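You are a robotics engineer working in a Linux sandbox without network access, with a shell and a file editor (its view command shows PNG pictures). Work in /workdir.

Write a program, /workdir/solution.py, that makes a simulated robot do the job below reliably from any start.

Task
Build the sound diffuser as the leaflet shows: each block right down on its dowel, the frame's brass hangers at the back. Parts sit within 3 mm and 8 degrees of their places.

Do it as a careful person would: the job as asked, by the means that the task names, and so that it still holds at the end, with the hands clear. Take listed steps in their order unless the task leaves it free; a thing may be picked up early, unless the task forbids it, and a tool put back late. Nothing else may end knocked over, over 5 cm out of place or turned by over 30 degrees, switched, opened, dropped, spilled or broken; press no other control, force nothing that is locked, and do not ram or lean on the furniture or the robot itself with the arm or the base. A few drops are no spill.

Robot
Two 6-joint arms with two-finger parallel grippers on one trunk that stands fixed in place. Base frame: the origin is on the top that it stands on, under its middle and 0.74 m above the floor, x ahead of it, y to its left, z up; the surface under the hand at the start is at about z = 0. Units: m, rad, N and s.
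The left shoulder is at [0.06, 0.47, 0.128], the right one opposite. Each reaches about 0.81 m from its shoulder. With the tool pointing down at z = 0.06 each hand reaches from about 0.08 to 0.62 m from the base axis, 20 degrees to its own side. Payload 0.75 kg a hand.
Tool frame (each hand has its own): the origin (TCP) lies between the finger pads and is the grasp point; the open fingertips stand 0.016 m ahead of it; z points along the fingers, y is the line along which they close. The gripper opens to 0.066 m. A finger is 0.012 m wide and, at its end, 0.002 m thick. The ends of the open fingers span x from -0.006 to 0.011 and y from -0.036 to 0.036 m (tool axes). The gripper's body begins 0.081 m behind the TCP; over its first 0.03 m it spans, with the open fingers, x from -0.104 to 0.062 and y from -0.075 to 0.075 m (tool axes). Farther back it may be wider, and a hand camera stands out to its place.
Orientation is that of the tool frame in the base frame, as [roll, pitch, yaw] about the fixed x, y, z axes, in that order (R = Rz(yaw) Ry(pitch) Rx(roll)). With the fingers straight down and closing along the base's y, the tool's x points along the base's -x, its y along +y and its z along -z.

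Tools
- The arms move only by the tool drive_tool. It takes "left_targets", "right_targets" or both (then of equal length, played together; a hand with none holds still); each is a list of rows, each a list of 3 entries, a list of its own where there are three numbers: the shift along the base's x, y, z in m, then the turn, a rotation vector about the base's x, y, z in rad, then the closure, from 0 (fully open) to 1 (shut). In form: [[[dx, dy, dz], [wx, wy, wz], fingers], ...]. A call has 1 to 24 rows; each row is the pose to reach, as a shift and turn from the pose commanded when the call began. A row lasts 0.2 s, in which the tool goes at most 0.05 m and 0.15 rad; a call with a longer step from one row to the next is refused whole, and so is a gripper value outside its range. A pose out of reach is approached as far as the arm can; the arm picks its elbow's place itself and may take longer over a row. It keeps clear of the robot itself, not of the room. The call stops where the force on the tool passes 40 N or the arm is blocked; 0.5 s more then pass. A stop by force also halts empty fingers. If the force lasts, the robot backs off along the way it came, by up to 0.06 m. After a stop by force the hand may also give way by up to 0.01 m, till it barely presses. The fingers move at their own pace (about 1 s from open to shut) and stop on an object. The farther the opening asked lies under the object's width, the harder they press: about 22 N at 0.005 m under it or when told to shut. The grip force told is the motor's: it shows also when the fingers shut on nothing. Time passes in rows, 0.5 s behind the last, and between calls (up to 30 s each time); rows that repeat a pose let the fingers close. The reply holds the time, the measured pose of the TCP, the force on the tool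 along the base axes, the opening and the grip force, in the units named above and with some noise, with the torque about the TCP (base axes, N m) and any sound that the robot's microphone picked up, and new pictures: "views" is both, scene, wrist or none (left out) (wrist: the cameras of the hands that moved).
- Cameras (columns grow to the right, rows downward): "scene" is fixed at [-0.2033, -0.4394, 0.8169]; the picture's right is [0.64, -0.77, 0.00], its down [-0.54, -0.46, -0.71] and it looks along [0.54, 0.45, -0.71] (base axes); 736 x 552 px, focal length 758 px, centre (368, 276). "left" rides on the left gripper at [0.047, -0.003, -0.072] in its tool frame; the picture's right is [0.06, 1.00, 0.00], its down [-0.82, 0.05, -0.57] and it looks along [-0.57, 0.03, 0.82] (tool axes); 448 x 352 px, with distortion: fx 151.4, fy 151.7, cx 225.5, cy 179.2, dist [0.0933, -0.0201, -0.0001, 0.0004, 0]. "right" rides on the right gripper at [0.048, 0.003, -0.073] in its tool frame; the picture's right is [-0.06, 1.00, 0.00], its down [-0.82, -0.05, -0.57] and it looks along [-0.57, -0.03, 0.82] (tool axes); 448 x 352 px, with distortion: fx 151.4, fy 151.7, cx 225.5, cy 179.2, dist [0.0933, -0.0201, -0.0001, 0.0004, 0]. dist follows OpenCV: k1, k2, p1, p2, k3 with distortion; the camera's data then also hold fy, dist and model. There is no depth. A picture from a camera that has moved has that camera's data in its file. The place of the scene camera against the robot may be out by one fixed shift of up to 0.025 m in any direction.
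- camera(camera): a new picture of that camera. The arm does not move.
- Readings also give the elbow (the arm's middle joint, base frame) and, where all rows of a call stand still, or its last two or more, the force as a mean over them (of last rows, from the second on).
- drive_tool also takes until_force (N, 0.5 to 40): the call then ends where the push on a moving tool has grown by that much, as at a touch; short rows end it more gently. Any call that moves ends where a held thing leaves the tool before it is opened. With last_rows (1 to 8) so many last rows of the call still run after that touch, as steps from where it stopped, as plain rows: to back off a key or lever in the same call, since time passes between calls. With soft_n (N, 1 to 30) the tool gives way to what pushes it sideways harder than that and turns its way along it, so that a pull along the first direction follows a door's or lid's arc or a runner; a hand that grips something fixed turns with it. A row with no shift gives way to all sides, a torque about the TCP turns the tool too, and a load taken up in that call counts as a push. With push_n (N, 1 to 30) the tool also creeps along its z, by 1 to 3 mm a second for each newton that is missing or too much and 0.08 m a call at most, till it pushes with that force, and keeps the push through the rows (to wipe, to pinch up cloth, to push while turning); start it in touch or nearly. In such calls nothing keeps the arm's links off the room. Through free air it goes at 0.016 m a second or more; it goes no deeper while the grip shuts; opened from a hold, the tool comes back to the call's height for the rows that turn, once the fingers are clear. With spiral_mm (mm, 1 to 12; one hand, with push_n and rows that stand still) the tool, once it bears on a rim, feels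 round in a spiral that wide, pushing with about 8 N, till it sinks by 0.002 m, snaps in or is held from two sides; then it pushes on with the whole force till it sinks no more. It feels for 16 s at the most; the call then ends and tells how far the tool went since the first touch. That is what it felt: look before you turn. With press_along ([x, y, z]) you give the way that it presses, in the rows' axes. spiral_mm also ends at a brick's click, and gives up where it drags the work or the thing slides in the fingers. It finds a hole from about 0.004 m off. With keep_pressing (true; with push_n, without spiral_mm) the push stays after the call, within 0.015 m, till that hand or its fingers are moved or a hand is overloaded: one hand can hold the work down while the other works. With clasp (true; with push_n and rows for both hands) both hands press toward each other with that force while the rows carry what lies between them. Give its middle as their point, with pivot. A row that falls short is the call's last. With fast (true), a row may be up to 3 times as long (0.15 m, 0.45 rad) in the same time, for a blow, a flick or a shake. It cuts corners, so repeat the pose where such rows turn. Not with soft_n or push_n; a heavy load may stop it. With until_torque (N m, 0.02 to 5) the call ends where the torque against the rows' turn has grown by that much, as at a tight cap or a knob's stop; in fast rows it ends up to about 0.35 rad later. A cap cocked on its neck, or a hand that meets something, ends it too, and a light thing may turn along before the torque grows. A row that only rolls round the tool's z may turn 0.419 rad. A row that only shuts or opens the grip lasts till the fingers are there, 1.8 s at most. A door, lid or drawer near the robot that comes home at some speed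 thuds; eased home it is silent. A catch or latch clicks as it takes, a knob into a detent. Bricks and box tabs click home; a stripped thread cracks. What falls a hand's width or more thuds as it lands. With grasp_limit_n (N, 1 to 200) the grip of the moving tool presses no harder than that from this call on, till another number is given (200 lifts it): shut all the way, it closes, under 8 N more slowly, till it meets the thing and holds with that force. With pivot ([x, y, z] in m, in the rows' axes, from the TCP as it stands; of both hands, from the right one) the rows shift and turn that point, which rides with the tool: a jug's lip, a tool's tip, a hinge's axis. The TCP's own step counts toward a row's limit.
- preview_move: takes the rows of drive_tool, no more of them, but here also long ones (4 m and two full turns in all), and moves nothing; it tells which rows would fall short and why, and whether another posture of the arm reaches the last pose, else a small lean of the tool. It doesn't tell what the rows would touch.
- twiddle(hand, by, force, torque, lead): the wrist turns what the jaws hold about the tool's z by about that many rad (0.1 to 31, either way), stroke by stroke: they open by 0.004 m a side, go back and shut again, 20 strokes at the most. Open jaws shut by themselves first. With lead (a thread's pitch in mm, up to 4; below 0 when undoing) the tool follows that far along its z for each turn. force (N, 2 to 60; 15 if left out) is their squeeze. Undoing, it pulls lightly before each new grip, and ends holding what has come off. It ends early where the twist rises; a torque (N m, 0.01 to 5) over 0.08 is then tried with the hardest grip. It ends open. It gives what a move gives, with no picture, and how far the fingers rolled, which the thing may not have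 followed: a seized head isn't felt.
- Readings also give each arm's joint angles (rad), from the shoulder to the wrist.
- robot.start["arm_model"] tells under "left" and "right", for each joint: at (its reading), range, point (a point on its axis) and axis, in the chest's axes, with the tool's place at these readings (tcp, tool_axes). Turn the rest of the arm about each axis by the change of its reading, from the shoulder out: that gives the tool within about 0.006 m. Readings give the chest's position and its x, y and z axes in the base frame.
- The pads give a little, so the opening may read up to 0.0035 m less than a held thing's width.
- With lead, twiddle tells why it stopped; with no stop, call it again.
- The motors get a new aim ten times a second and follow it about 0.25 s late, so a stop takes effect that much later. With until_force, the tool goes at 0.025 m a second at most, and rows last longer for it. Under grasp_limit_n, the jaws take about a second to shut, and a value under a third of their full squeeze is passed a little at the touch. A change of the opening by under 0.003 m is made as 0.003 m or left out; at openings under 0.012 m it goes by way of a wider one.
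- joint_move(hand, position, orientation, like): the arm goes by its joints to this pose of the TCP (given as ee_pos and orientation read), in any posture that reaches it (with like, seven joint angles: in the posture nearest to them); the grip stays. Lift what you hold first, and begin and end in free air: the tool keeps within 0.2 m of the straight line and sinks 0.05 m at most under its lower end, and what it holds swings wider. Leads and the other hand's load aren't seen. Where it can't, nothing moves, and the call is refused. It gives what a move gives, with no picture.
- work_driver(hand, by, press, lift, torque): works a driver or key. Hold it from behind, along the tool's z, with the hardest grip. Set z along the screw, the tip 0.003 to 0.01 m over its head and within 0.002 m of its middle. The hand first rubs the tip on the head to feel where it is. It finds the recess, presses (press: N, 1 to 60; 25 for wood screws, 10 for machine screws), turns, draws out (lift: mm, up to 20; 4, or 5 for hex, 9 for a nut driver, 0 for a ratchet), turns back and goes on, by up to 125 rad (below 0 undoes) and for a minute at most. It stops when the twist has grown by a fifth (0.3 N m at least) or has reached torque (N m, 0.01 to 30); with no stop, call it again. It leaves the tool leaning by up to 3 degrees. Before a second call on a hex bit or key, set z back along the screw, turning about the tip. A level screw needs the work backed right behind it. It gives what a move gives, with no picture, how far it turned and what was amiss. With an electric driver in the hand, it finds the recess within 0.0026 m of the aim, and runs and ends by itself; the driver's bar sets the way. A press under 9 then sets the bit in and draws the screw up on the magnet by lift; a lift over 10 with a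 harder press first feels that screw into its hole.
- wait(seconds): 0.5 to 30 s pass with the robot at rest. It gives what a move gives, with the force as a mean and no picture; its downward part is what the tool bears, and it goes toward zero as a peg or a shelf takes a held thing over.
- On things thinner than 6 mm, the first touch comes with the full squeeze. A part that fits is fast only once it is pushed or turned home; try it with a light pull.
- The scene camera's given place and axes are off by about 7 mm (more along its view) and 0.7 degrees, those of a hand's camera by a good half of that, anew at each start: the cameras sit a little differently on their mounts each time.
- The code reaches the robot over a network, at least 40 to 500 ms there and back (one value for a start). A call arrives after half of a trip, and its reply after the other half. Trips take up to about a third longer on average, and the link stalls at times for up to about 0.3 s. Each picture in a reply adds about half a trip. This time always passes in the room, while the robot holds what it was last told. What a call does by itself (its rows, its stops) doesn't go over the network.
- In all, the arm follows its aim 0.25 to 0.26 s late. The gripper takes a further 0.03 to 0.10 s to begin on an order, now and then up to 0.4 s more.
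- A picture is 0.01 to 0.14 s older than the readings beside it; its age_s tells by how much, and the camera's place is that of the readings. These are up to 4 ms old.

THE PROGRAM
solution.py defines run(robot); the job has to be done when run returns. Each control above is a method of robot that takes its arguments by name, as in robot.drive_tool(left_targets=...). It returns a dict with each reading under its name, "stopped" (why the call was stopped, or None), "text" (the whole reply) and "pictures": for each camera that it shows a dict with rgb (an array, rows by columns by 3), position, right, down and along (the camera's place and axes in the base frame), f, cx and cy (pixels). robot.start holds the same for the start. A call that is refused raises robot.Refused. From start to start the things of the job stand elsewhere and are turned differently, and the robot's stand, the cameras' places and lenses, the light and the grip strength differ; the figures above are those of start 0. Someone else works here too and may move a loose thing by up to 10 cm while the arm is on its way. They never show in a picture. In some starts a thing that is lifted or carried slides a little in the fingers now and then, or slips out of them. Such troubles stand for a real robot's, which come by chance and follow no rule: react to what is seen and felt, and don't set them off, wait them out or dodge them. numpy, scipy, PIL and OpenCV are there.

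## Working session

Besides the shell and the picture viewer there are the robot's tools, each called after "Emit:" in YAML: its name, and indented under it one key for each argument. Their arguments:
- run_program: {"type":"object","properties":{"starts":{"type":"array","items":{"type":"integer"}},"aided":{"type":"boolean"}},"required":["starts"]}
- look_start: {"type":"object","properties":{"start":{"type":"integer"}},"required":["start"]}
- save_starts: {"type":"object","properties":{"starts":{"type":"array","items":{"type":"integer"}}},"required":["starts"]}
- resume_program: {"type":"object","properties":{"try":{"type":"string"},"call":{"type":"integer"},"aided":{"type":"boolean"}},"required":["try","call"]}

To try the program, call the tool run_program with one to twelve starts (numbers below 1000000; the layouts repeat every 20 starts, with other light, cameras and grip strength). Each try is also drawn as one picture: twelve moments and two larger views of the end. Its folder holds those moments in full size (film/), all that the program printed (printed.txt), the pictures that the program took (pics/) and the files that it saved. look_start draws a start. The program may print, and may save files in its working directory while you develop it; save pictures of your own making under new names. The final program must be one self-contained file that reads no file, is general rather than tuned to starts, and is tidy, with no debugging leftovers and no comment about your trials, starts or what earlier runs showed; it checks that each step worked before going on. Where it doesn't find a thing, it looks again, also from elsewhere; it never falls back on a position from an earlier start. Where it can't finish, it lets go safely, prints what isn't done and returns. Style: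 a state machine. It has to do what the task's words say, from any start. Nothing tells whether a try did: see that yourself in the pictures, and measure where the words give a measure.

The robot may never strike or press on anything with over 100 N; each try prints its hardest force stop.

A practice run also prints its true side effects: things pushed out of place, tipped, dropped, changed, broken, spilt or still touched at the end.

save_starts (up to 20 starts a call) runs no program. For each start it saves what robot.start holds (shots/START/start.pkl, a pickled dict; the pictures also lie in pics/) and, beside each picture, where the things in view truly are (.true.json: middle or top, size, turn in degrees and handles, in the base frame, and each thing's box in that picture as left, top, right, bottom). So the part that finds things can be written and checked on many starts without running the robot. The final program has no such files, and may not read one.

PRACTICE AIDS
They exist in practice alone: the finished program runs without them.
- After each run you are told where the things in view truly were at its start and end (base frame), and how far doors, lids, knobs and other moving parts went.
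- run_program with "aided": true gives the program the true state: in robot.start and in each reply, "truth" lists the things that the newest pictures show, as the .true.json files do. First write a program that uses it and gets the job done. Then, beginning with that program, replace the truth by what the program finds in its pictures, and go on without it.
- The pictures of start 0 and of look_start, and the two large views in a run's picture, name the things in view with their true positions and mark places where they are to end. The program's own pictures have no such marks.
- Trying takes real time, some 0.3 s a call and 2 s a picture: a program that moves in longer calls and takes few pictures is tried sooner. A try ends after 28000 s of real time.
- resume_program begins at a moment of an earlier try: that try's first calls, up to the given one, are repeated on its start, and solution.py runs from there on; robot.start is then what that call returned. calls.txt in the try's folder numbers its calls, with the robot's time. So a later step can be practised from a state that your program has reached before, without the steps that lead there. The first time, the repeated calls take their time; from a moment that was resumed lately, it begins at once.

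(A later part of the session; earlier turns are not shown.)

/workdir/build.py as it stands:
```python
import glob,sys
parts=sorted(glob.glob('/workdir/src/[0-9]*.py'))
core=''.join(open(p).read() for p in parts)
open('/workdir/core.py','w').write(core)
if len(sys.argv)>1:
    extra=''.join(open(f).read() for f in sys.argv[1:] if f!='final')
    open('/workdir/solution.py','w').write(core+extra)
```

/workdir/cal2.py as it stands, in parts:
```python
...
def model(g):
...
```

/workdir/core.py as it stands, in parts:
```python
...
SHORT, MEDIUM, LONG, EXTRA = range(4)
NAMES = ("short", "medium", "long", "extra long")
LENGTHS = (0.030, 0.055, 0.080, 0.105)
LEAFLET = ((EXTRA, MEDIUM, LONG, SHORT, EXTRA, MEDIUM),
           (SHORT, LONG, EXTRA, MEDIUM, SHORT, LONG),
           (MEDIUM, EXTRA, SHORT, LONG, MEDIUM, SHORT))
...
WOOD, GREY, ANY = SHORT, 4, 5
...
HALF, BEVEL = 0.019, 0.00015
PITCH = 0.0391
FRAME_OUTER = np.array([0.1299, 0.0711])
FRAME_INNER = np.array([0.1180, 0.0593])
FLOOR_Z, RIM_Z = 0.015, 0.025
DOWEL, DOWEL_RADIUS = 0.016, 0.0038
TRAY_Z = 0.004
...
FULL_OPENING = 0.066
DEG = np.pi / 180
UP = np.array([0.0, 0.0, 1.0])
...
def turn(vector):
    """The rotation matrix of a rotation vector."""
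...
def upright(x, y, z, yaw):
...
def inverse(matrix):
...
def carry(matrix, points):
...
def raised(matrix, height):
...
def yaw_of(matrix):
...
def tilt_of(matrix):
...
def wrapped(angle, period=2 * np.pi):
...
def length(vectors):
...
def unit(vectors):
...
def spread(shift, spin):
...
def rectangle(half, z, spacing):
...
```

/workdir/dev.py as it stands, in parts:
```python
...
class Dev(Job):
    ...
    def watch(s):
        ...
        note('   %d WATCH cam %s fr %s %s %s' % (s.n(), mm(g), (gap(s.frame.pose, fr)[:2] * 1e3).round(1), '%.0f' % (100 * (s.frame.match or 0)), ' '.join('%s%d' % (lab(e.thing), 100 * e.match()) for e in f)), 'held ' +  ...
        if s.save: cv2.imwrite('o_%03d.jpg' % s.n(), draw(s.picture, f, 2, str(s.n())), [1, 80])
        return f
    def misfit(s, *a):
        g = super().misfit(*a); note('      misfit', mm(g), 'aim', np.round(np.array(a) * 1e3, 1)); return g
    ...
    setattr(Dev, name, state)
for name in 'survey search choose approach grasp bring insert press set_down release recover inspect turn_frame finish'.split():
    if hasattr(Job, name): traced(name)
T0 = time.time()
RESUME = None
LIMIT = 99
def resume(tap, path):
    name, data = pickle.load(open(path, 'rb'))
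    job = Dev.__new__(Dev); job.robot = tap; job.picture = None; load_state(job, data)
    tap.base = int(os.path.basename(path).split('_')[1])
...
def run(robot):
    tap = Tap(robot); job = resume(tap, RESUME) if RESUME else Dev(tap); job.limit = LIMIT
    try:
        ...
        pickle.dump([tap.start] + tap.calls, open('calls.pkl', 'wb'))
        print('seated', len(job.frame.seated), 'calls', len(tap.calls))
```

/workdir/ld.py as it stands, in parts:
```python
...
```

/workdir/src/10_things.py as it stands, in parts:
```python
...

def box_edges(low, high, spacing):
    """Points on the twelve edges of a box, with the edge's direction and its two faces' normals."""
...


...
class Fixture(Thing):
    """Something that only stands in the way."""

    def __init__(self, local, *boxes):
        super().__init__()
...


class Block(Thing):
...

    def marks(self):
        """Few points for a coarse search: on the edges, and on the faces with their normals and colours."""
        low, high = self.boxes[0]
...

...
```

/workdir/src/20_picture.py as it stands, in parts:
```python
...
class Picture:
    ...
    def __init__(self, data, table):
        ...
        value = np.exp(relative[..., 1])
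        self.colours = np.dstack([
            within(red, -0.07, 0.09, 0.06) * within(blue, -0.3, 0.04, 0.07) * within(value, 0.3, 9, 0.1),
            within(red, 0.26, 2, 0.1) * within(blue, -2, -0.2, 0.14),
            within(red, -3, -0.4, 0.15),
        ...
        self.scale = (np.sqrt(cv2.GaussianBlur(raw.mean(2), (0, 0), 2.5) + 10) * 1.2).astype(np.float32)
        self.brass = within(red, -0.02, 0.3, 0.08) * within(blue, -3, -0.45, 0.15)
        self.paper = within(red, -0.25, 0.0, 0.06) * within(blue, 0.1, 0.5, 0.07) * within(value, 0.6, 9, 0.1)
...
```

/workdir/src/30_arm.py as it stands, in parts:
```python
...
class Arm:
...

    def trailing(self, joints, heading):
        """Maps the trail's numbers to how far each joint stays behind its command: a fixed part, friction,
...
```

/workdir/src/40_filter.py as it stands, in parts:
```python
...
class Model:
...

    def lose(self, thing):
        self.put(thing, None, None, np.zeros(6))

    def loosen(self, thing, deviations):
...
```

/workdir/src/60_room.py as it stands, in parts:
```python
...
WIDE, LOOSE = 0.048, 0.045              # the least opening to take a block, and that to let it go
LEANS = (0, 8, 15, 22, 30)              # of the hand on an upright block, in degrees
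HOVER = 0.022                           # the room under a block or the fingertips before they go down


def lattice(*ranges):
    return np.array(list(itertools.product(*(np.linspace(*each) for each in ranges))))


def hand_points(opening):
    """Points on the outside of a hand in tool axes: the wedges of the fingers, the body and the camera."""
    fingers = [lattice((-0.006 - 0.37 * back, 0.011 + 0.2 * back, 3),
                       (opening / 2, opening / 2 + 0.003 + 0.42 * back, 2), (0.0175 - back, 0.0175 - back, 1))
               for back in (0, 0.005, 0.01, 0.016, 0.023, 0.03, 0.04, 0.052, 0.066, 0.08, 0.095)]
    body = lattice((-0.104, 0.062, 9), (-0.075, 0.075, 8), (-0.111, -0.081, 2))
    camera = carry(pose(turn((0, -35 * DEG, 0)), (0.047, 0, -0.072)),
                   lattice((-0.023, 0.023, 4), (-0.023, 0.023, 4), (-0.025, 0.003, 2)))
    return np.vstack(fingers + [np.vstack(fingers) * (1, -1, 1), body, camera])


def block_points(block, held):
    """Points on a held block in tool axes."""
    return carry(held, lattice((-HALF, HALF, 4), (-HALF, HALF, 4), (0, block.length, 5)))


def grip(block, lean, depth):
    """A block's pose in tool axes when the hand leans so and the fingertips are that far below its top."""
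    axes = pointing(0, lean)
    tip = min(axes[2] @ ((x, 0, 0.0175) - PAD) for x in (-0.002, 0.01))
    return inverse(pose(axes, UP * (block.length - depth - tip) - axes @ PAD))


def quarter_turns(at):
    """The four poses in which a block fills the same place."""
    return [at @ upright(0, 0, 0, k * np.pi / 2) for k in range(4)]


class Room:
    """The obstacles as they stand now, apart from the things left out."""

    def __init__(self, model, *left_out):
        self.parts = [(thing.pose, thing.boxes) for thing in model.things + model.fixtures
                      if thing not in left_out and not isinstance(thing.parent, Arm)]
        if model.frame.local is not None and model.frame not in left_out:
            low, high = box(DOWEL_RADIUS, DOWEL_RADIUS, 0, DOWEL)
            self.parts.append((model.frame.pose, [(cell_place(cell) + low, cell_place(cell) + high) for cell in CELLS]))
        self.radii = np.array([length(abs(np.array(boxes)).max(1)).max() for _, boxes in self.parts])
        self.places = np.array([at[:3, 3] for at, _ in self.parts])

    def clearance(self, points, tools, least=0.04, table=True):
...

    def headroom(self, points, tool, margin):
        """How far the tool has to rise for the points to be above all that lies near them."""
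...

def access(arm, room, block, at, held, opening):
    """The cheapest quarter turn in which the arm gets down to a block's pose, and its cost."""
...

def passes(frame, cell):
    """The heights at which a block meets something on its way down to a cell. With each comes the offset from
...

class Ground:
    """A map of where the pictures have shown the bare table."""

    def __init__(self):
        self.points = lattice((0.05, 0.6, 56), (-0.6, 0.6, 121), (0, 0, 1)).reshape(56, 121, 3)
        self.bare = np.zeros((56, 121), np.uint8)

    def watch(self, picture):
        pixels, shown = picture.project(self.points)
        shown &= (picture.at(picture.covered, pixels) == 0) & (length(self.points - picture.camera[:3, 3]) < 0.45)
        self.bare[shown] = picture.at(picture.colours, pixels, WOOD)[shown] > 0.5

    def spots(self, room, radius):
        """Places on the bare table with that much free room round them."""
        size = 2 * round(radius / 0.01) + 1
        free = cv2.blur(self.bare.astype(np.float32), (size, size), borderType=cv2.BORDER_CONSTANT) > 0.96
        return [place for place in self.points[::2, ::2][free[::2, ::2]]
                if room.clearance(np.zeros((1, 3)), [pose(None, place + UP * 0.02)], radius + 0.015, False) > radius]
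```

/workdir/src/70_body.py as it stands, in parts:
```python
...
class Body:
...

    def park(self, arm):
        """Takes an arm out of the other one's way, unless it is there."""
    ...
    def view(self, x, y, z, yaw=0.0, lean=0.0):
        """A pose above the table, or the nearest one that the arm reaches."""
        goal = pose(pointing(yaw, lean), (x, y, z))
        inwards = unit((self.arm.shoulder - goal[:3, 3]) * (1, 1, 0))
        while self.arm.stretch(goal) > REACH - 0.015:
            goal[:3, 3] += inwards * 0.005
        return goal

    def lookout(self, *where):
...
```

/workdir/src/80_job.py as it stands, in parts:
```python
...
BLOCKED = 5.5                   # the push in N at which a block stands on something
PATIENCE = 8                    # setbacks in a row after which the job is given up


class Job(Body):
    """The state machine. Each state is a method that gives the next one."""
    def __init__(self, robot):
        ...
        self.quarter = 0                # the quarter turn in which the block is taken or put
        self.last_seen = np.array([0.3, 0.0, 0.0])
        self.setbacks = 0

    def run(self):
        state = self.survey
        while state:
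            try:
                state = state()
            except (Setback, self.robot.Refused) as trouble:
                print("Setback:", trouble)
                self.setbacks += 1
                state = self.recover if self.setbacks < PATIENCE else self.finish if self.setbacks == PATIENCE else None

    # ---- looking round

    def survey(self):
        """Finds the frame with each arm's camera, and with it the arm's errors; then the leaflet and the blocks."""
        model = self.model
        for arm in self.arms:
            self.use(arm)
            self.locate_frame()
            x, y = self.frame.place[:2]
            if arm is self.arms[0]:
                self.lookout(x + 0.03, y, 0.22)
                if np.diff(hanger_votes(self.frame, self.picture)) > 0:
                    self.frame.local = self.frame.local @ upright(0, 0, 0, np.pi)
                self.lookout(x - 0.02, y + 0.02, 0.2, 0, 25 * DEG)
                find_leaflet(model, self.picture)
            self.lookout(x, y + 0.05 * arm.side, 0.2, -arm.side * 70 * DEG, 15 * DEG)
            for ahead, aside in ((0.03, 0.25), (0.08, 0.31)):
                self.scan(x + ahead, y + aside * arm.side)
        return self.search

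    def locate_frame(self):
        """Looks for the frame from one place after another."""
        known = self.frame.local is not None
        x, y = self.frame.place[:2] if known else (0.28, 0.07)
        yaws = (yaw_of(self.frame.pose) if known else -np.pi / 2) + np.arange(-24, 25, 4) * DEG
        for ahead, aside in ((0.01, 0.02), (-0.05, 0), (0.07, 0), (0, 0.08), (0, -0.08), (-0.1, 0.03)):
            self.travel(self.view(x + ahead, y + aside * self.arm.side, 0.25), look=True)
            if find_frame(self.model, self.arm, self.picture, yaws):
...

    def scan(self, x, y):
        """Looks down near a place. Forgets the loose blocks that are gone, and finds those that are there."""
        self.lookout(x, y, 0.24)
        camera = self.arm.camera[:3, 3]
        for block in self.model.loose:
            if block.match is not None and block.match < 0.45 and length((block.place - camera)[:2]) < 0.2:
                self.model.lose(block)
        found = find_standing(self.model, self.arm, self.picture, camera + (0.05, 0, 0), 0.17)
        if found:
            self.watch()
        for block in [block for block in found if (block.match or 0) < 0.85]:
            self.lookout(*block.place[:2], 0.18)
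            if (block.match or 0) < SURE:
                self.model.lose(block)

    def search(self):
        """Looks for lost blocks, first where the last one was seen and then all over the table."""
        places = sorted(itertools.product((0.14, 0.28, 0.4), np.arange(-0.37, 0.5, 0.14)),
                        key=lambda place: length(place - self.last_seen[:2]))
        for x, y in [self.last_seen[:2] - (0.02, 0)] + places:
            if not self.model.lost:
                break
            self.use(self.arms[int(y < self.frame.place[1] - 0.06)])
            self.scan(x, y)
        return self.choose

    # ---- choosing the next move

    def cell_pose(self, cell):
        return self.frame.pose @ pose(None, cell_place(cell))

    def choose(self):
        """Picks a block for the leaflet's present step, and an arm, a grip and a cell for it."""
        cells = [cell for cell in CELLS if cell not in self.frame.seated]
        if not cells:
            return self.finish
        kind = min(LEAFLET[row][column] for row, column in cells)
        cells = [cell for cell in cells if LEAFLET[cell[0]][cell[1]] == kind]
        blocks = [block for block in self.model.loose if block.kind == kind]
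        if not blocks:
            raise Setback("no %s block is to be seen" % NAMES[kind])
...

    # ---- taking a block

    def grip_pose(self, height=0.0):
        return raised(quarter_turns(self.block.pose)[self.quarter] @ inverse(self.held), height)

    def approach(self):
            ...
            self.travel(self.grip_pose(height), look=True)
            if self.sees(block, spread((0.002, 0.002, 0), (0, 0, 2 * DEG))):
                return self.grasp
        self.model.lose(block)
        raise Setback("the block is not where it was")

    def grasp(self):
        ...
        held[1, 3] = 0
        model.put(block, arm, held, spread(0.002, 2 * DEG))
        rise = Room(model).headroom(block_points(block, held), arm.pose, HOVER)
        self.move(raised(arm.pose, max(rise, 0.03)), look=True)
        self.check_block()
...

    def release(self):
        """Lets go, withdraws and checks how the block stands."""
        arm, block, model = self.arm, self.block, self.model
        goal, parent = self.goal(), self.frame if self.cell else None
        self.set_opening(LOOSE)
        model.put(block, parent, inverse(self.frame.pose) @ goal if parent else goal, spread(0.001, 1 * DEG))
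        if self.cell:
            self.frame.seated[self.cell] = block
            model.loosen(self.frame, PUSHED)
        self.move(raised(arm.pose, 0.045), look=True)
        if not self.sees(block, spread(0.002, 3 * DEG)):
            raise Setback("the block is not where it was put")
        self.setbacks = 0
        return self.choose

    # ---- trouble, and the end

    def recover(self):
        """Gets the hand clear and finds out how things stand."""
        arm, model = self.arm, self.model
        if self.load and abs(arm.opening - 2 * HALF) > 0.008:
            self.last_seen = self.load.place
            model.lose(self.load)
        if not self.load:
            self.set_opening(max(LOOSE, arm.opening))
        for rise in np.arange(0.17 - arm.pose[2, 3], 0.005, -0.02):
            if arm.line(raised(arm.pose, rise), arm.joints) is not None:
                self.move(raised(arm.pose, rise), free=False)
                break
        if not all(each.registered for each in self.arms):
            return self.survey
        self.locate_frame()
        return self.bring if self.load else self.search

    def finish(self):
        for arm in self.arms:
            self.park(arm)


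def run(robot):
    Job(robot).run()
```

```bash
cd /workdir; cp -r src src_v1; python3 - <<'E'
import re
def sub(path, old, new, count=1):
    t=open(path).read()
    assert old in t, (path, old[:60])
    open(path,'w').write(t.replace(old,new,count))

# ---- colours
sub('src/20_picture.py','''        self.colours = np.dstack([
            within(red, -0.07, 0.09, 0.06) * within(blue, -0.3, 0.04, 0.07) * within(value, 0.3, 9, 0.1),
''','''        shade = np.maximum(0, 0.65 - value)     # bare wood is warmer in the shade
        self.colours = np.dstack([
            within(red, -0.07, 0.09 + 0.45 * shade, 0.06) * within(blue, -0.32, 0.02, 0.07) * within(value, 0.2, 9, 0.1),
''')
sub('src/20_picture.py','''        self.brass =''','''        self.table = within(red, -0.07, 0.09, 0.06) * within(blue, -0.3, 0.04, 0.07) * within(value, 0.35, 9, 0.1)
        self.brass =''')

# ---- things
sub('src/10_things.py','''    def marks(self):
        """Few points for a coarse''','''    def flipped(self, at):
        """The pose in which the block fills the same place with its ends swapped."""
        return at @ pose(turn((np.pi, 0, 0)), UP * self.length)

    def marks(self):
        """Few points for a coarse''')
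sub('src/10_things.py','''def box_edges(''','''def lattice(*ranges):
    return np.array(list(itertools.product(*(np.linspace(*each) for each in ranges))))


def box_edges(''')

t=open('src/60_room.py').read()
t=t.replace('''def lattice(*ranges):
    return np.array(list(itertools.product(*(np.linspace(*each) for each in ranges))))


''','')
a=t.index('def hand_points'); b=t.index('    def headroom')
t=t[:a]+'''def hand_points(opening):
    """Points on the outside of a hand in tool axes: the wedges of the fingers, then the body and the camera."""
    fingers = np.vstack([
        lattice((-0.006 - 0.37 * back, 0.011 + 0.2 * back, 3), (opening / 2, opening / 2 + 0.003 + 0.42 * back, 2),
                (0.0175 - back, 0.0175 - back, 1))
        for back in (0, 0.005, 0.01, 0.016, 0.023, 0.03, 0.04, 0.052, 0.066, 0.08, 0.095)])
    return np.vstack([fingers, fingers * (1, -1, 1), PALM])


def block_points(block, held):
    """Points on a held block in tool axes."""
    return carry(held, lattice((-HALF, HALF, 4), (-HALF, HALF, 4), (0, block.length, 5)))


def grip(lean, height):
    """A block's pose in tool axes when the hand leans so against it and the pads touch it at that height."""
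    axes = pointing(0, lean * DEG)
    return inverse(pose(axes, UP * height - axes @ PAD))


def top_grips(block):
    """The grips that can put a block on a dowel, each with a cost. Deep ones are the cheapest."""
    grips = []
    for lean, depth in itertools.product((0, 8, 15, 22, 30), (0.027, 0.0195, 0.016)):
        tip = min(pointing(0, lean * DEG)[2] @ ((x, 0, 0.0175) - PAD) for x in (-0.002, 0.01))
        if depth < block.length - 0.009:
            grips.append((abs(lean - 15) * 0.05 + (0.027 - depth) * 150, grip(lean, block.length - depth - tip)))
    return grips


def turning_grips(block):
    """Grips from all round, to turn a block over. Those near its middle are the cheapest."""
    aside = max(0.0, block.length / 2 - 0.02)
    grips = [(abs(shift) * 20, pose(None, (0, 0, 0.004)) @ grip(lean, block.length / 2 + shift))
             for lean in range(-180, 180, 10) for shift in {-aside, 0.0, aside}]
    return [(cost, held) for cost, held in grips if distance(PALM, held, block.boxes) > 0.01]


def quarter_turns(at):
    """The four poses in which a block fills the same place."""
    return [at @ upright(0, 0, 0, k * np.pi / 2) for k in range(4)]


def backed(tool, height):
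    """The tool drawn back upwards, but square to the line along which the fingers close."""
    return pose(None, unit(UP - tool[:3, 1] * tool[2, 1]) * height) @ tool


class Room:
    """The obstacles as they stand now, apart from the things left out."""

    def __init__(self, model, *left_out):
        self.things = [Fixture(thing.pose, *thing.boxes) for thing in model.things + model.fixtures
                       if thing not in left_out and not isinstance(thing.parent, Arm)]
        if model.frame.local is not None and model.frame not in left_out:
            low, high = box(DOWEL_RADIUS, DOWEL_RADIUS, 0, DOWEL)
            self.things.append(Fixture(model.frame.pose, *[(cell_place(cell) + low, cell_place(cell) + high)
                                                           for cell in CELLS]))
        self.radii = np.array([length(abs(np.array(thing.boxes)).max(1)).max() for thing in self.things])
        self.places = np.array([thing.place for thing in self.things])

    def clearance(self, points, tools, least=0.04, table=True):
        """The least room (up to the given one) round points in tool axes with the tool at each of the poses."""
        for tool in tools:
            moved = carry(tool, points)
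            least = min(least, moved[:, 2].min()) if table else least
            for number in np.flatnonzero(length(self.places - tool[:3, 3]) < self.radii + 0.2):
                near = length(moved - self.places[number]) < self.radii[number] + max(least, 0)
                if near.any():
                    least = min(least, distance(moved[near], self.things[number].pose, self.things[number].boxes))
        return least

    def heights(self, places):
        """How high the obstacles stand at these places of the table."""
        sky = np.r_[places.mean(0), 100.0]
        return (1 - np.minimum(cast(self.things, sky, np.c_[places, np.zeros(len(places))])[0], 1)) * sky[2]

'''+t[b:]
t=t.replace('''LEANS = (0, 8, 15, 22, 30)              # of the hand on an upright block, in degrees
''','')
t=t.replace('''before they go down
''','''before they go down
PALM = np.vstack([lattice((-0.104, 0.062, 9), (-0.075, 0.075, 8), (-0.111, -0.081, 2)),
                  carry(pose(turn((0, -35 * DEG, 0)), (0.047, 0, -0.072)),
                        lattice((-0.023, 0.023, 4), (-0.023, 0.023, 4), (-0.025, 0.003, 2)))])
''')
a=t.index('def access'); b=t.index('def passes')
t=t[:a]+'''def access(arm, room, block, at, held, opening, spare=0.0):
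    """The cheapest quarter turn in which the arm gets down to a block's pose, and its cost. A plan asks for
    some reach and room to spare."""
    best = None, np.inf
    for quarter, turned in enumerate(quarter_turns(at)):
        tool = turned @ inverse(held)
        if tool[2, 2] > -0.45 + 10 * spare or abs(tool[2, 1]) > 0.75 or arm.stretch(tool) > REACH - spare:
            continue
        clear = room.clearance(hand_points(opening), [backed(tool, rise) for rise in (0, 0.02, 0.05)])
        if clear < 0.0015 + spare / 3:
            continue
        top = raised(tool, max(0.055, room.headroom(block_points(block, held), tool, HOVER)) + spare)
        joints = arm.posture(top)
        if joints is None or arm.stretch(top) > REACH - spare or arm.line(tool, joints) is None:
            continue
        cost = (max(0, 0.01 - clear) * 200 + max(0, arm.stretch(top) - 0.54) * 40 + max(0, 0.75 + tool[2, 2]) * 8
                + abs(joints[3]) * 0.5 + abs(joints[5]) * 0.3)
        best = min(best, (quarter, cost), key=lambda item: item[1])
    return best


def usable(arm, room, block, at, grips, opening):
    """Those of the grips with which the arm gets down to a block's pose, with that cost added, cheapest first."""
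    grips = [(cost + access(arm, room, block, at, held, opening, 0.005)[1], held) for cost, held in grips]
    return sorted([each for each in grips if each[0] < np.inf], key=lambda each: each[0])


def transfers(arm, room, block, start, goal, grips):
    """Those of the grips with which the arm takes the block from one pose to another, cheapest first."""
    if max(length(at[:3, 3] - arm.shoulder) for at in (start, goal)) > REACH + WRIST:
        return []
    return usable(arm, room, block, start, usable(arm, room, block, goal, grips, LOOSE), WIDE)


def frame_ways(frame):
    """Ways for the tool to lift the frame by its two middle dowels, turn it square with its hangers at the
    back and put it down. Each is a list of poses; those that move it least come first."""
    start, angle = frame.pose, wrapped(-np.pi / 2 - yaw_of(frame.pose))
    for nearer, spin, side in itertools.product((0, 0.02, 0.04), (angle, angle - np.sign(angle) * 2 * np.pi), (1, -1)):
        axes = pointing(side * np.pi / 2, 0)
        tool = pose(axes, UP * (FLOOR_Z + 0.0125) - axes @ PAD)
        lifted = [upright(start[0, 3] - nearer, start[1, 3], 0.03, yaw_of(start) + spin * share)
                  for share in np.linspace(0, 1, 9)]
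        yield [at @ tool for at in [start, raised(start, 0.03)] + lifted]


'''+t[b:]
a=t.index('class Ground')
t=t[:a]+'''class Ground:
    """Where a block may be stood: where pictures have shown the bare table, and where blocks stood at first."""

    def __init__(self):
        self.points = lattice((0.05, 0.6, 56), (-0.6, 0.6, 121), (0, 0, 1)).reshape(56, 121, 3)
        self.bare = np.zeros((56, 121), np.uint8)
        self.stands = []

    def watch(self, picture):
        pixels, shown = picture.project(self.points)
        shown &= (picture.at(picture.covered, pixels) == 0) & (length(self.points - picture.camera[:3, 3]) < 0.45)
        self.bare[shown] = picture.at(picture.table, pixels)[shown] > 0.5

    def spots(self, room, arms):
        """Free places that lie apart from each other. Those with more room and nearer the arms come first."""
        free = cv2.blur(self.bare.astype(np.float32), (9, 9), borderType=cv2.BORDER_CONSTANT) > 0.96
        places = np.vstack([self.points[::2, ::2][free[::2, ::2]]] + self.stands)
        rooms = np.array([room.clearance(UP[None] * 0.02, [pose(None, place)], 0.09, False) for place in places])
        ways = np.max([abs(length(places - arm.shoulder) - 0.38) for arm in arms], axis=0)
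        rated = np.where(rooms > 0.045, 1 + 2 * rooms - ways, 0)
        return best_poses(np.array([pose(None, place) for place in places]), rated, 8, 0.05, 0)
'''
open('src/60_room.py','w').write(t)
E
python3 - <<'E'
t=open('/workdir/src/50_search.py').read()
t+='''

def flat_turns():
    """The rotations of a block that stands or lies flat."""
    return ([turn(UP * yaw * DEG) for yaw in range(0, 90, 15)]
            + [turn(UP * yaw * DEG) @ turn((0, np.pi / 2, 0)) for yaw in range(0, 180, 12)])


def tilted_turns():
    """The rotations of a block that leans on something."""
    return [turn(UP * yaw) @ turn((0, tilt * DEG, 0)) @ turn(UP * (roll * DEG - yaw * (tilt < 30)))
            for tilt, count in ((18, 6), (36, 12), (54, 16), (72, 18), (90, 18))
            for yaw in np.arange(count) * 2 * np.pi / count for roll in (0, 22.5, 45, 67.5)
            if tilt < 90 or roll and yaw < np.pi]


def resting_poses(block, room, middle, reach):
    """Poses of a block that has come to rest near a place: flat ones all over, tilted ones near other things."""
    step, rim = 0.005, 12
    count = round(reach / step) + rim
    places = grid(middle, count * step, step).reshape(2 * count + 1, -1, 2)
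    relief = np.maximum(room.heights(places.reshape(-1, 2)), TRAY_Z / 2).reshape(places.shape[:2])
    near = np.ones((2 * round(block.length / 2 / step) + 5,) * 2)
    uneven = cv2.dilate(relief, near) - cv2.erode(relief, near) > 0.008
    rows, columns = np.mgrid[rim:len(places) - rim, rim:len(places) - rim].reshape(2, -1)
    core = np.array([HALF, HALF, block.length / 2]) - 0.004
    skin = lattice(*[(-half, half, round(half / 0.004) + 1) for half in core])
    skin, poses = skin[(abs(skin) > core - 1e-6).any(1)], []
    for rotations, keep in ((flat_turns(), slice(None)), (tilted_turns(), uneven[rows, columns])):
        row, column = rows[keep], columns[keep]
        for rotation in rotations:
            points = skin @ rotation.T
            x, y = np.round(points[:, :2] / step).astype(int).T
            z = (relief[row[:, None] + y, column[:, None] + x] - points[:, 2]).max(1, initial=0) + 0.004
            poses.append(np.tile(pose(rotation), (len(z), 1, 1)))
            poses[-1][:, :3, 3] = np.c_[places[row, column], z] - rotation[:, 2] * block.length / 2
    return np.concatenate(poses)


def fallen_sightings(model, picture, kind, middle, reach):
    """The poses near the given place at which the picture may show a block in any position, the best first."""
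    block, others, eye = Block(kind), model.things + model.fixtures, picture.camera[:3, 3]
    poses = resting_poses(block, Room(model), middle, reach)
    for share in (0.5, 0.15, 0.85):
        points = poses[:, :3, 3] + poses[:, :3, 2] * block.length * share
        pixels, keep = picture.project(points)
        keep &= picture.at(picture.colours, pixels, kind) > 0.5
        if share == 0.5:
            keep &= picture.at(picture.covered, pixels) == 0
            owners = cast(others, eye, points[keep])[1]
            keep[keep] = np.array([other.colour != kind for other in others] + [True])[owners]
        poses = poses[keep]
    poses = poses[np.argsort(-ratings(block, poses, picture, 2.2))[:3000]]
    rated, starts = ratings(block, poses, picture, 2.2, others), []
    outline = block_points(block, poses[:, None][:, 0]) if False else None
    for _ in range(10):
        if rated.max(initial=0) > 0.2:
            starts.append(poses[rated.argmax()])
            ends = [poses[:, :3, 3] + poses[:, :3, 2] * block.length * share for share in (0, 1)]
            rated[sum(length(end - end[rated.argmax()]) for end in ends) < 0.02] = 0
    found = []
    for seen in starts:
        for size in (1.0, 0.5):
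            seen, rating = polished(block, seen, picture, others, size * np.diag(spread(0.003, 0.08)))
        if not overlapping(block, seen, others):
            found.append((seen, rating))
    return sorted(found, key=lambda item: -item[1])


def find_fallen(model, arm, picture, block, place):
    """Looks for a lost block in any position close to a place. Gives whether it is found."""
    saved, best = model.saved(), (0.68, None)
    model.aim(arm, picture)
    for seen, _ in fallen_sightings(model, picture, block.kind, place, 0.035)[:5]:
        model.put(block, None, seen, spread(0.005, 0.08))
        best = max(best, (model.confirm(arm, picture, block, 2.5), model.saved()), key=lambda item: item[0])
        model.restore(saved)
    if best[1]:
        model.restore(best[1])
    return best[1] is not None


def hole_shade(model, picture, at):
    """How dark the middle of a block's foot at this pose is against the wood round it; None if it doesn't show."""
    eye, angles = picture.camera[:3, 3], np.arange(12) * np.pi / 6
    circle = np.c_[np.cos(angles), np.sin(angles), 0 * angles]
    points = carry(at, np.r_[circle * 0.0015, circle * 0.011])
    pixels, shown = picture.project(points)
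    shown &= cast(model.things + model.fixtures, eye, points)[0] > 0.99
    shown &= picture.at(picture.covered, pixels) == 0
    slant = unit(eye - at[:3, 3]) @ -at[:3, 2]
    if not shown.all() or slant * 0.008 * picture.focal[0] / length(eye - at[:3, 3]) < 3:
        return None
    light = picture.at(picture.rgb, pixels).sum(1)
    return light[:12].mean() / np.median(light[12:])
'''
t=t.replace("    outline = block_points(block, poses[:, None][:, 0]) if False else None\n","")
open('/workdir/src/50_search.py','w').write(t)
t=open('/workdir/src/10_things.py').read()
t=t.replace('''    """Something that only stands in the way."""
''','''    """Something that only stands in the way."""
    colour = ANY
''')
open('/workdir/src/10_things.py','w').write(t)
E
```

```text
(no output)
```

```bash
cd /workdir; python3 - <<'E'
t=open('src/80_job.py').read()
def cut(t,a,b,new):
    i=t.index(a); j=t.index(b,i) if b else len(t)
    return t[:i]+new+t[j:]
t=cut(t,'PATIENCE = 8','class Job','''PATIENCE = 12                   # setbacks and detours with no block seated, after which the job is given up
DOWEL_SPAN = PITCH + 2 * DOWEL_RADIUS


''')
t=cut(t,'        self.last_seen = np.array','    def scan(','''        self.last_seen = np.array([0.3, 0.0, 0.0])
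        self.fruitless = 0              # setbacks and detours since a block was last seated
        self.fumbles = 0                # setbacks with the block that is in the hand
        self.inspected = False

    def run(self):
        state = self.survey
        while state and self.fruitless < PATIENCE + 6:
            try:
                state = state()
            except (Setback, self.robot.Refused) as trouble:
                print("Setback:", trouble)
                self.fruitless += 1
                self.fumbles += 1
                state = self.recover
        self.report()

    # ---- looking round

    def survey(self):
        """Finds the frame with each arm's camera, and with it the arm's errors; then the leaflet and the blocks."""
        for arm in self.arms:
            self.use(arm)
            self.locate_frame()
            x, y = self.frame.place[:2]
            if arm is self.arms[0]:
                self.read_hangers()
                self.lookout(x - 0.02, y + 0.02, 0.2, 0, 25 * DEG)
                find_leaflet(self.model, self.picture)
            self.lookout(x, y + 0.05 * arm.side, 0.2, -arm.side * 70 * DEG, 15 * DEG)
            for ahead, aside in ((0.03, 0.25), (0.08, 0.31)):
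                self.scan(x + ahead, y + aside * arm.side)
        self.ground.stands = [block.place for block in self.model.loose]
        return self.search

    def locate_frame(self):
        """Looks for the frame from one place after another, at last in every direction."""
        known = self.frame.local is not None
        x, y = self.frame.place[:2] if known else (0.28, 0.07)
        yaw = yaw_of(self.frame.pose) if known else -np.pi / 2
        for widest in (24, 88):
            for ahead, aside in ((0.01, 0.02), (-0.06, 0), (0.07, 0), (0, 0.08), (0, -0.08), (-0.11, 0.03)):
                self.travel(self.view(x + ahead, y + aside * self.arm.side, 0.25), look=True)
                if find_frame(self.model, self.arm, self.picture, yaw + np.arange(-widest, widest + 1, 4) * DEG):
                    return self.watch()
        raise Setback("the frame is not to be seen")

    def read_hangers(self):
        """Looks on which side the bare frame's hangers are."""
        x, y = self.frame.place[:2]
        votes = np.zeros(2)
        for ahead in (0.03, -0.03, 0.09):
            self.lookout(x + ahead, y, 0.22)
            votes += hanger_votes(self.frame, self.picture)
            if abs(votes[1] - votes[0]) > 0.05:
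                break
        if votes[1] > votes[0]:
            self.model.half_turn(self.frame)

''')
t=cut(t,'    def scan(','    # ---- taking a block','''    def scan(self, x, y):
        """Looks down near a place. Forgets the loose blocks that are gone, and finds those that stand there."""
        self.lookout(x, y, 0.24)
        camera = self.arm.camera[:3, 3]
        for block in self.model.loose:
            if block.match is not None and block.match < 0.45 and length((block.place - camera)[:2]) < 0.2:
                self.model.lose(block)
        picture, found = self.picture, find_standing(self.model, self.arm, self.picture, camera + (0.05, 0, 0), 0.17)
        if found:
            self.watch()
        for block in [block for block in found if (block.match or 0) < 0.85]:
            self.lookout(*block.place[:2], 0.18)
            if (block.match or 0) < SURE:
                self.model.lose(block)
        return picture

    def search(self):
        """Looks for lost blocks, first where the last one was seen and then all over the table."""
        border = self.frame.place[1] - 0.06
        places = sorted(itertools.product((0.14, 0.28, 0.4), np.arange(-0.37, 0.5, 0.14)), key=lambda place: (
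            length(place - self.last_seen[:2]) + 0.15 * ((place[1] < border) != (self.last_seen[1] < border))))
        for x, y in [self.last_seen[:2] - (0.02, 0)] + places:
            if not self.model.lost:
                break
            self.use(self.arms[int(y < border)])
            picture = self.scan(x, y)
            for kind in {block.kind for block in self.model.lost}:
                for place in suspects(self.model, picture, kind):
                    for block in [block for block in self.model.lost if block.kind == kind][:1]:
                        self.examine(block, place)
        return self.choose

    def examine(self, block, place):
        """Looks closely for a lost block at a place, and then from the side for the end that has the hole."""
        model = self.model
        self.lookout(*place[:2], place[2] + 0.1)
        if not find_fallen(model, self.arm, self.picture, block, place):
            return
        ends = [block.pose, block.flipped(block.pose)]
        for (back, height), end in itertools.product(((0.04, 0.08), (0.08, 0.12), (0.0, 0.12)), ends):
            outwards = -end[:3, 2]
            x, y, z = end[:3, 3] + outwards * (back, back, 0) + UP * height
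            view = self.view(x, y, z, np.arctan2(-outwards[1], -outwards[0]) if outwards[2] < 0.9 else 0.0)
            if outwards[2] < -0.3 or self.arm.posture(view) is None:
                continue
            self.travel(view, look=True)
            if not self.sees(block, spread(0.002, 2 * DEG)):
                return model.lose(block)
            if self.read_hole(block) is not None:
                return

    def read_hole(self, block):
        """Swaps a block's ends if the last picture shows that its hole is in the other one. Gives whether it
        had to, or None if the picture shows neither end."""
        for is_top, end in enumerate((block.pose, block.flipped(block.pose))):
            shade = hole_shade(self.model, self.picture, end)
            if shade is not None:
                swap = (shade < 0.8) == is_top
                if swap:
                    self.model.put(block, None, block.flipped(block.pose), spread(0.001, 1 * DEG))
                return swap
        return None

    # ---- turning the frame

    def turn_frame(self):
        """Lifts the bare frame by its two middle dowels and turns it till the hangers are at the back."""
        frame, model = self.frame, self.model
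        self.use(min(self.arms, key=lambda arm: length(arm.shoulder - frame.place)))
        arm, room = self.arm, Room(model, frame)
        outline = np.vstack([rectangle(FRAME_OUTER, z, 0.01)[0] for z in (0, RIM_Z)])
        for way in frame_ways(frame):
            held = inverse(way[0]) @ frame.pose
            if arm.traces(way) and room.clearance(np.vstack([carry(held, outline), PALM]), way[1:]) > 0.006:
                break
        else:
            raise Setback("the frame has no room to turn")
        arm.closure = 0.0
        for height in (0.06, 0.02):
            self.travel(raised(frame.pose @ inverse(held), height), look=True)
            if not self.sees(frame, 4 * PUSHED):
                raise Setback("the frame is not where it was")
        self.move(frame.pose @ inverse(held), speed=0.01)
        self.set_opening(0.0)
        if abs(arm.opening - DOWEL_SPAN) > 0.005:
            raise Setback("the fingers have missed the dowels")
        model.put(frame, arm, held, np.zeros(6))
        for tool in way[1:]:
            self.move(tool, free=False)
        return self.lower_frame

    def lower_frame(self):
        """Puts the frame down where it hangs, and looks how it lies."""
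        arm, frame = self.arm, self.frame
        held, flat = frame.local, upright(*frame.place[:2], 0, yaw_of(frame.pose))
        self.model.put(frame, None, flat, spread((0.01, 0.01, 2e-4), (1e-4, 1e-4, 0.05)))
        if abs(arm.opening - DOWEL_SPAN) < 0.005:
            self.move(flat @ inverse(held), speed=0.006, free=False)
        self.set_opening(FULL_OPENING)
        self.move(raised(arm.pose, 0.06), free=False)
        self.locate_frame()
        self.read_hangers()
        self.fruitless += 1
        return self.choose

    # ---- choosing the next move

    def cell_pose(self, cell):
        return self.frame.pose @ pose(None, cell_place(cell))

    def open_cells(self, kind):
        return [cell for cell in CELLS if cell not in self.frame.seated and LEAFLET[cell[0]][cell[1]] == kind]

    def hangers_at_back(self):
        return abs(wrapped(yaw_of(self.frame.pose) + np.pi / 2)) < 25 * DEG

    def in_frame(self, block):
        """Whether a part of a loose block lies over the inside of the frame."""
        points = block_points(block, inverse(self.frame.pose) @ block.pose)
        return (abs(points[:, :2]) < FRAME_INNER).all(1).any()

    def choose(self):
        """Picks the next move: a block of the leaflet's present step to a cell, or else a detour."""
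        kinds = [kind for kind in range(4) if self.open_cells(kind)]
        if self.fruitless >= PATIENCE:
            return self.finish
        if not kinds:
            return self.inspect
        if not self.frame.seated and not self.hangers_at_back():
            return self.turn_frame
        due = [block for block in self.model.loose if block.kind == kinds[0]]
        strays = [block for block in self.model.loose if self.in_frame(block)]
        blocks = strays or due
        if not blocks:
            raise Setback("no %s block is to be seen" % NAMES[kinds[0]])
        if len(strays) < 2 and self.plan_seating([block for block in blocks if block in due]):
            return self.approach
        self.fruitless += 1
        if any(self.plan_detour(block) for block in blocks) or any(self.plan_clearing(block) for block in blocks):
            return self.approach
        for block in blocks:
            self.last_seen = block.place
            self.model.lose(block)
        raise Setback("no arm gets at the %s block" % NAMES[blocks[0].kind])

    def adopt(self, arm, block, grips, cell, spot):
        """Takes up a plan with the first of the grips, if there is any."""
        if grips:
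            self.use(arm)
            self.block, self.held, self.cell, self.spot = block, grips[0][1], cell, spot
        return bool(grips)

    def plan_seating(self, blocks):
        """Plans to take one of the blocks straight to a cell. Each arm begins on its own side."""
        def rank(option):
            arm, block, cell = option
            return ((block.place[1] - self.frame.place[1]) * arm.side < 0, arm is not self.arm,
                    -self.cell_pose(cell)[1, 3] * arm.side, block.place[0])

        options = [(arm, block, cell) for arm in self.arms for block in blocks for cell in self.open_cells(block.kind)]
        return any(self.adopt(arm, block, transfers(arm, Room(self.model, block), block, block.pose,
                                                    self.cell_pose(cell), top_grips(block)), cell, None)
                   for arm, block, cell in sorted(options, key=rank))

    def plan_detour(self, block, any_spot=False):
        """Plans to stand a block up where an arm can take it on to a cell, or else to lay it down where it can
        be stood up."""
        room = Room(self.model, block)
        standing = [spot @ upright(0, 0, 0, yaw) for spot in self.ground.spots(room, self.arms) for yaw in (0, np.pi / 4)]
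        lying = [spot @ upright(0, 0, HALF, yaw) @ pose(turn((0, np.pi / 2, 0)), (-block.length / 2, 0, 0))
                 for spot in standing[:6] for yaw in np.arange(4) * np.pi / 2]
        cells = [self.cell_pose(cell) for cell in self.open_cells(block.kind)]
        grips = top_grips(block) if tilt_of(block.pose) < 10 * DEG else turning_grips(block)
        arms = [(arm, usable(arm, room, block, block.pose, grips, WIDE))
                for arm in sorted(self.arms, key=lambda arm: length(arm.shoulder - block.place))]
        for spots, goals, next_grips in ((standing, cells, top_grips(block)), (lying, standing[:6], turning_grips(block))):
            for spot, (arm, grips) in itertools.product(spots, arms):
                grips = usable(arm, room, block, spot, grips, LOOSE)
                if grips and (any_spot or any(transfers(each, room, block, spot, goal, next_grips)
                                              for goal in goals for each in self.arms)):
                    return self.adopt(arm, block, grips, None, spot)
        return False

    def plan_clearing(self, block):
        """Plans to take away a neighbour that keeps the hands from a block."""
        others = sorted(self.model.loose, key=lambda other: length(other.middle - block.middle))[1:5]
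        grips = top_grips(block) + turning_grips(block)
        for count in range(1, len(others) + 1):
            room = Room(self.model, block, *others[:count])
            if any(usable(arm, room, block, block.pose, grips, WIDE) for arm in self.arms):
                return any(self.plan_detour(other, True) for other in others[:count][::-1])
        return False

''')
t=t.replace("return raised(quarter_turns(self.block.pose)[self.quarter] @ inverse(self.held), height)","return backed(quarter_turns(self.block.pose)[self.quarter] @ inverse(self.held), height)")
t=t.replace('''            if self.sees(block, spread((0.002, 0.002, 0), (0, 0, 2 * DEG))):
                return self.grasp
''','''            if self.sees(block, spread((0.002, 0.002, 0), (0, 0, 2 * DEG))):
                if self.read_hole(block):
                    raise Setback("the block is the wrong way round")
                return self.grasp
''')
t=t.replace('''        model.put(block, arm, held, spread(0.002, 2 * DEG))
''','''        model.put(block, arm, held, spread(0.002, 2 * DEG))
        self.fumbles = 0
''')
t=cut(t,'    def release(self):',None,'''    def release(self):
        """Lets go, withdraws and checks how the block stands."""
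        arm, block, model, goal = self.arm, self.block, self.model, self.goal()
        self.last_seen = goal[:3, 3]
        self.set_opening(LOOSE)
        if self.cell:
            model.seat(block, self.cell, goal)
            model.loosen(self.frame, PUSHED)
        else:
            model.put(block, None, goal, spread(0.001, 1 * DEG))
        self.move(raised(arm.pose, 0.045), look=True)
        seen, misfit = self.sees(block, spread(0.002, 3 * DEG)), self.misfit()
        if not seen or self.cell and (length(misfit[:3]) > 0.003 or length(misfit[3:]) > 5 * DEG):
            model.lose(block)
            raise Setback("the block is not where it was put")
        if self.cell:
            self.fruitless = 0
        return self.choose

    # ---- trouble, and the end

    def recover(self):
        """Gets the hand clear and finds out how things stand."""
        arm, model = self.arm, self.model
        if self.frame.parent is arm:
            return self.lower_frame
        if self.load and abs(arm.opening - 2 * HALF) > 0.008:
            self.last_seen = self.load.middle
            model.lose(self.load)
        if self.load and self.fumbles > 4:
            return self.let_go
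        if not self.load:
            self.set_opening(np.clip(arm.opening + 0.004, LOOSE, FULL_OPENING))
        for rise in np.arange(0.17 - arm.pose[2, 3], 0.005, -0.02):
            if arm.line(raised(arm.pose, rise), arm.joints) is not None:
                self.move(raised(arm.pose, rise), free=False)
                break
        if self.load and (self.fumbles > 2 or self.fruitless >= PATIENCE):
            return self.stow
        if self.fruitless >= PATIENCE:
            return self.finish
        if not all(each.registered for each in self.arms):
            return self.survey
        self.locate_frame()
        return self.bring if self.load else self.search

    def stow(self):
        """Finds a place on the table for a held block that doesn't get to its goal."""
        block, room = self.block, Room(self.model)
        self.cell = None
        for spot, yaw in itertools.product(self.ground.spots(room, [self.arm]), (0, np.pi / 4)):
            self.spot = spot @ upright(0, 0, 0, yaw)
            if usable(self.arm, room, block, self.spot, [(0, block.local)], LOOSE):
                return self.bring
        return self.let_go

    def let_go(self):
        """The last resort with a held block: lowers it till it touches something, and opens the fingers."""
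        arm, block = self.arm, self.block
        self.last_seen = block.middle
        self.lower_to_touch(block_points(block, block.pose)[:, 2].min() + 0.005)
        self.model.lose(block)
        self.set_opening(LOOSE)
        return self.recover

    def inspect(self):
        """Looks at the whole diffuser from above."""
        self.lookout(*self.frame.place[:2], 0.24)
        if not self.shown(self.frame, 4 * PUSHED):
            raise Setback("the diffuser does not look as it should")
        self.inspected = True
        return self.finish

    def finish(self):
        for arm in self.arms:
            self.park(arm)

    def report(self):
        """Prints what is not done."""
        if self.frame.local is None or not self.hangers_at_back():
            print("Not done: the frame does not lie with its hangers at the back.")
        for kind, name in enumerate(NAMES):
            for row, column in self.open_cells(kind):
                print("Not done: the %s block in row %d from the back, place %d." % (name, row + 1, column + 1))
        print("The diffuser is built." if self.inspected else "The diffuser has not passed the last look.")


def run(robot):
    Job(robot).run()
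''')
open('src/80_job.py','w').write(t)

def sub(path, old, new, count=1):
    t=open(path).read()
    assert old in t, (path, old[:60])
    open(path,'w').write(t.replace(old,new,count))
sub('src/40_filter.py','''    def lose(self, thing):
        self.put(thing, None, None, np.zeros(6))
''','''    def seat(self, block, cell, at):
        """Enters a block as sitting in a cell of the frame, at a pose in base axes."""
        self.put(block, self.frame, inverse(self.frame.pose) @ at, spread(0.001, 1 * DEG))
        self.frame.seated[cell] = block

    def lose(self, block):
        self.put(block, None, None, np.zeros(6))
        self.frame.seated = {cell: other for cell, other in self.frame.seated.items() if other is not block}
''')
sub('src/80_job.py','self.model.half_turn(self.frame)','self.frame.local = self.frame.local @ upright(0, 0, 0, np.pi)')
sub('src/30_arm.py','''    def trailing(''','''    def traces(self, goals):
        """Whether the tool can go straight from each of the goals to the next."""
        path = [self.posture(goals[0])]
        for goal in goals[1:]:
            path = None if path is None or path[-1] is None else self.line(goal, path[-1])
        return path is not None

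    def trailing(''')
sub('src/70_body.py','''    def park(self''','''    def lower_to_touch(self, depth):
        """Lowers the tool by that much at most, till it meets something."""
        arm = self.arm
        rows = [[[0.0, 0.0, -way], [0.0, 0.0, 0.0], arm.closure] for way in np.linspace(0, depth, 13)[1:].tolist()]
        self.take_in(self.robot.drive_tool(**{arm.name + "_targets": rows}, until_force=8))
        arm.command = arm.command_for(arm.joints) if self.stopped else raised(arm.command, -depth)

    def park(self''')
sub('src/70_body.py','''        """A pose above the table, or the nearest one that the arm reaches."""
        goal = pose(pointing(yaw, lean), (x, y, z))
        inwards = unit((self.arm.shoulder - goal[:3, 3]) * (1, 1, 0))
        while self.arm.stretch(goal) > REACH - 0.015:
            goal[:3, 3] += inwards * 0.005
        return goal
''','''        """A pose above the table, or the nearest one that the arm reaches with room to spare."""
        goal, room = pose(pointing(yaw, lean), (x, y, z)), Room(self.model)
        inwards = unit((self.arm.shoulder - goal[:3, 3]) * (1, 1, 0))
        for _ in range(100):
            if self.arm.stretch(goal) > REACH - 0.015:
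                goal[:3, 3] += inwards * 0.005
            elif room.clearance(hand_points(FULL_OPENING), [goal]) < 0.02:
                goal[:3, 3] += (UP - 0.3 * np.eye(3)[0]) * 0.01
            else:
                break
        return goal
''')
t=open('src/50_search.py').read()
t=t.replace('''def find_fallen(''','''def suspects(model, picture, kind):
    """The places at which a picture from above may show a lost block of a kind, the likeliest first."""
    places = []
    for seen, rating in fallen_sightings(model, picture, kind, picture.camera[:3, 3] + (0.06, 0, 0), 0.15):
        place = carry(seen, UP * LENGTHS[kind] / 2)
        if rating > 0.4 and all(length(place - other) > 0.035 for other in places):
            places.append(place)
    return places[:3]


def find_fallen(''')
open('src/50_search.py','w').write(t)
t=open('dev.py').read()
t=t.replace("'survey search choose approach grasp bring insert press set_down release recover inspect turn_frame finish'","'survey search choose approach grasp bring insert press set_down release recover inspect turn_frame lower_frame stow let_go finish'")
t=t.replace("""    def misfit(s, *a):""","""    def examine(s, block, place):
        note('   EXAMINE', NAMES[block.kind], (place * 1e3).round()); super().examine(block, place)
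        if block.local is not None:
            b, s.block = s.block, block; note('   FOUND', (block.middle * 1e3).round(), 'axis', block.pose[:3, 2]); s.truth(); s.block = b
    def read_hole(s, block):
        r = super().read_hole(block); note('      hole', NAMES[block.kind], [hole_shade(s.model, s.picture, e) for e in (block.pose, block.flipped(block.pose))], r); return r
    def sample(s, found):
        pic = s.picture; eye = pic.camera[:3, 3]; raw = cv2.GaussianBlur(pic.rgb, (0, 0), 1) + 4
        for e in found:
            if isinstance(e.thing, Block) and e.match() > .5:
                pts, nrm, _ = e.thing.marks()[1]; pts = carry(e.thing.pose, pts); nrm = nrm @ e.thing.pose[:3, :3].T
                px, ok = pic.project(pts); ok &= (pic.at(pic.covered, px) == 0) & (cast(s.model.things, eye, pts)[0] > .99) & ((unit(eye - pts) * nrm).sum(1) * .008 * 151 / length(eye - pts) > 2.5)
                r = np.log(pic.at(raw, px[ok]) / s.arm.table)
                COLS.append(np.c_[np.full(ok.sum(), e.thing.kind), nrm[ok, 2], r[:, 0] - r[:, 1], r[:, 2] - r[:, 1], np.exp(r[:, 1]), pic.at(pic.colours, px[ok], e.thing.kind)])
    def misfit(s, *a):""")
t=t.replace("        if s.save: cv2.imwrite(","        s.sample(f)\n        if s.save: cv2.imwrite(")
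t=t.replace("T0 = time.time()","T0 = time.time(); COLS = []")
t=t.replace("        print('seated'","        if COLS: np.save('cols.npy', np.vstack(COLS))\n        print('seated'")
t=t.replace("def resume(tap, path):","JOB = Dev\ndef resume(tap, path):").replace("job = Dev.__new__(Dev); job.robot","job = JOB.__new__(JOB); job.fruitless = job.fumbles = 0; job.inspected = False; job.robot").replace("if RESUME else Dev(tap)","if RESUME else JOB(tap)")
open('dev.py','w').write(t)
E
cat > exp5.py <<'E'

# lays blocks down, then forgets them
class Exp(Dev):
    todo = [(SHORT, 0.3), (MEDIUM, 2.0), (LONG, 4.0), (EXTRA, 1.0)]
    busy = None
    def choose(s):
        if s.busy is not None and tilt_of(s.busy.pose) > 1 and not s.dropped:
            s.dropped = True; k = s.busy.kind; s.model.lose(s.busy); s.busy = None; s.kind = k
            return s.recover
        down = [b for b in s.model.loose if tilt_of(b.pose) > .3]
        if down:
            t = time.process_time(); ok = s.plan_detour(down[0], True); note('   DETOUR', ok, time.process_time() - t, s.spot[:3, 3], 'lean', (np.pi - tilt_of(s.held)) / DEG)
            if ok: return s.approach
        if not s.todo: return s.finish
        kind, yaw = s.todo.pop(0)
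        for block in [b for b in s.model.loose if b.kind == kind]:
            room = Room(s.model, block)
            for spot in s.ground.spots(room, s.arms):
                for dy in (0, .5, -.5, np.pi):
                    goal = spot @ upright(0, 0, HALF, yaw + dy) @ pose(turn((0, np.pi / 2, 0)), (-block.length / 2, 0, 0))
                    arm = s.arms[int(block.place[1] < .1)]
                    if s.adopt(arm, block, transfers(arm, room, block, block.pose, goal, turning_grips(block)), None, goal):
                        note('   LAY', kind, goal[:3, 3], yaw + dy, 'lean', (np.pi - tilt_of(s.held)) / DEG)
                        s.busy = block; s.dropped = False; return s.approach
        return s.choose
JOB = Exp
RESUME = '/workdir/runs/014_start1/ck_019_choose.pkl'
E
python3 build.py; cat > t7.py <<'E'
exec(open('/workdir/ld.py').read()); exec(open('/workdir/exp5.py').read())
j=load('014_start1','ck_019_choose'); j.use=lambda a: setattr(j,'arm',a)
print([s[:3,3]*1e3 for s in j.ground.spots(Room(j.model),j.arms)])
for k in range(4):
    t=time.time(); r=j.choose(); print(r.__name__, time.time()-t, j.arm.name, j.block.kind, j.spot[:3,3], (np.pi-tilt_of(j.held))/DEG); j.busy=None
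    keep=j.block.local; j.block.local=j.spot; b=j.block
    t=time.time(); print('  back',j.plan_detour(b), time.time()-t, j.arm.name, j.spot[:3,3], tilt_of(j.spot), (np.pi-tilt_of(j.held))/DEG); b.local=keep
E
python3 t7.py
```

```text
[array([130.,   0.,   0.]), array([130.,  60.,   0.]), array([170., -40.,   0.]), array([110., 120.,   0.]), array([ 90., 180.,   0.]), array([170., 100.,   0.]), array([430.,   0.,   0.]), array([150., 160.,   0.])]
approach 5.797593355178833 left 0 [0.1  0.11 0.02] 40.00000000000001
  back True 0.7675535678863525 left [0.13 0.   0.  ] 0.0 40.00000000000001
approach 0.7326302528381348 left 1 [ 0.13 -0.03  0.02] 59.99999999999998
  back True 1.6489548683166504 left [0.13 0.   0.  ] 0.0 40.00000000000001
approach 1.0022838115692139 left 2 [ 0.1  -0.03  0.02] 49.99999999999999
  back True 1.4401612281799316 right [0.13 0.   0.  ] 0.0 59.99999999999998
approach 0.29731106758117676 left 3 [ 0.1  -0.04  0.02] 49.99999999999999
  back True 1.433844804763794 right [0.13 0.   0.  ] 0.0 59.99999999999998
```

```bash
cd /workdir; echo "PATIENCE=30" > cfg.py; python3 build.py dev.py exp5.py cfg.py
```

```text
(no output)
```

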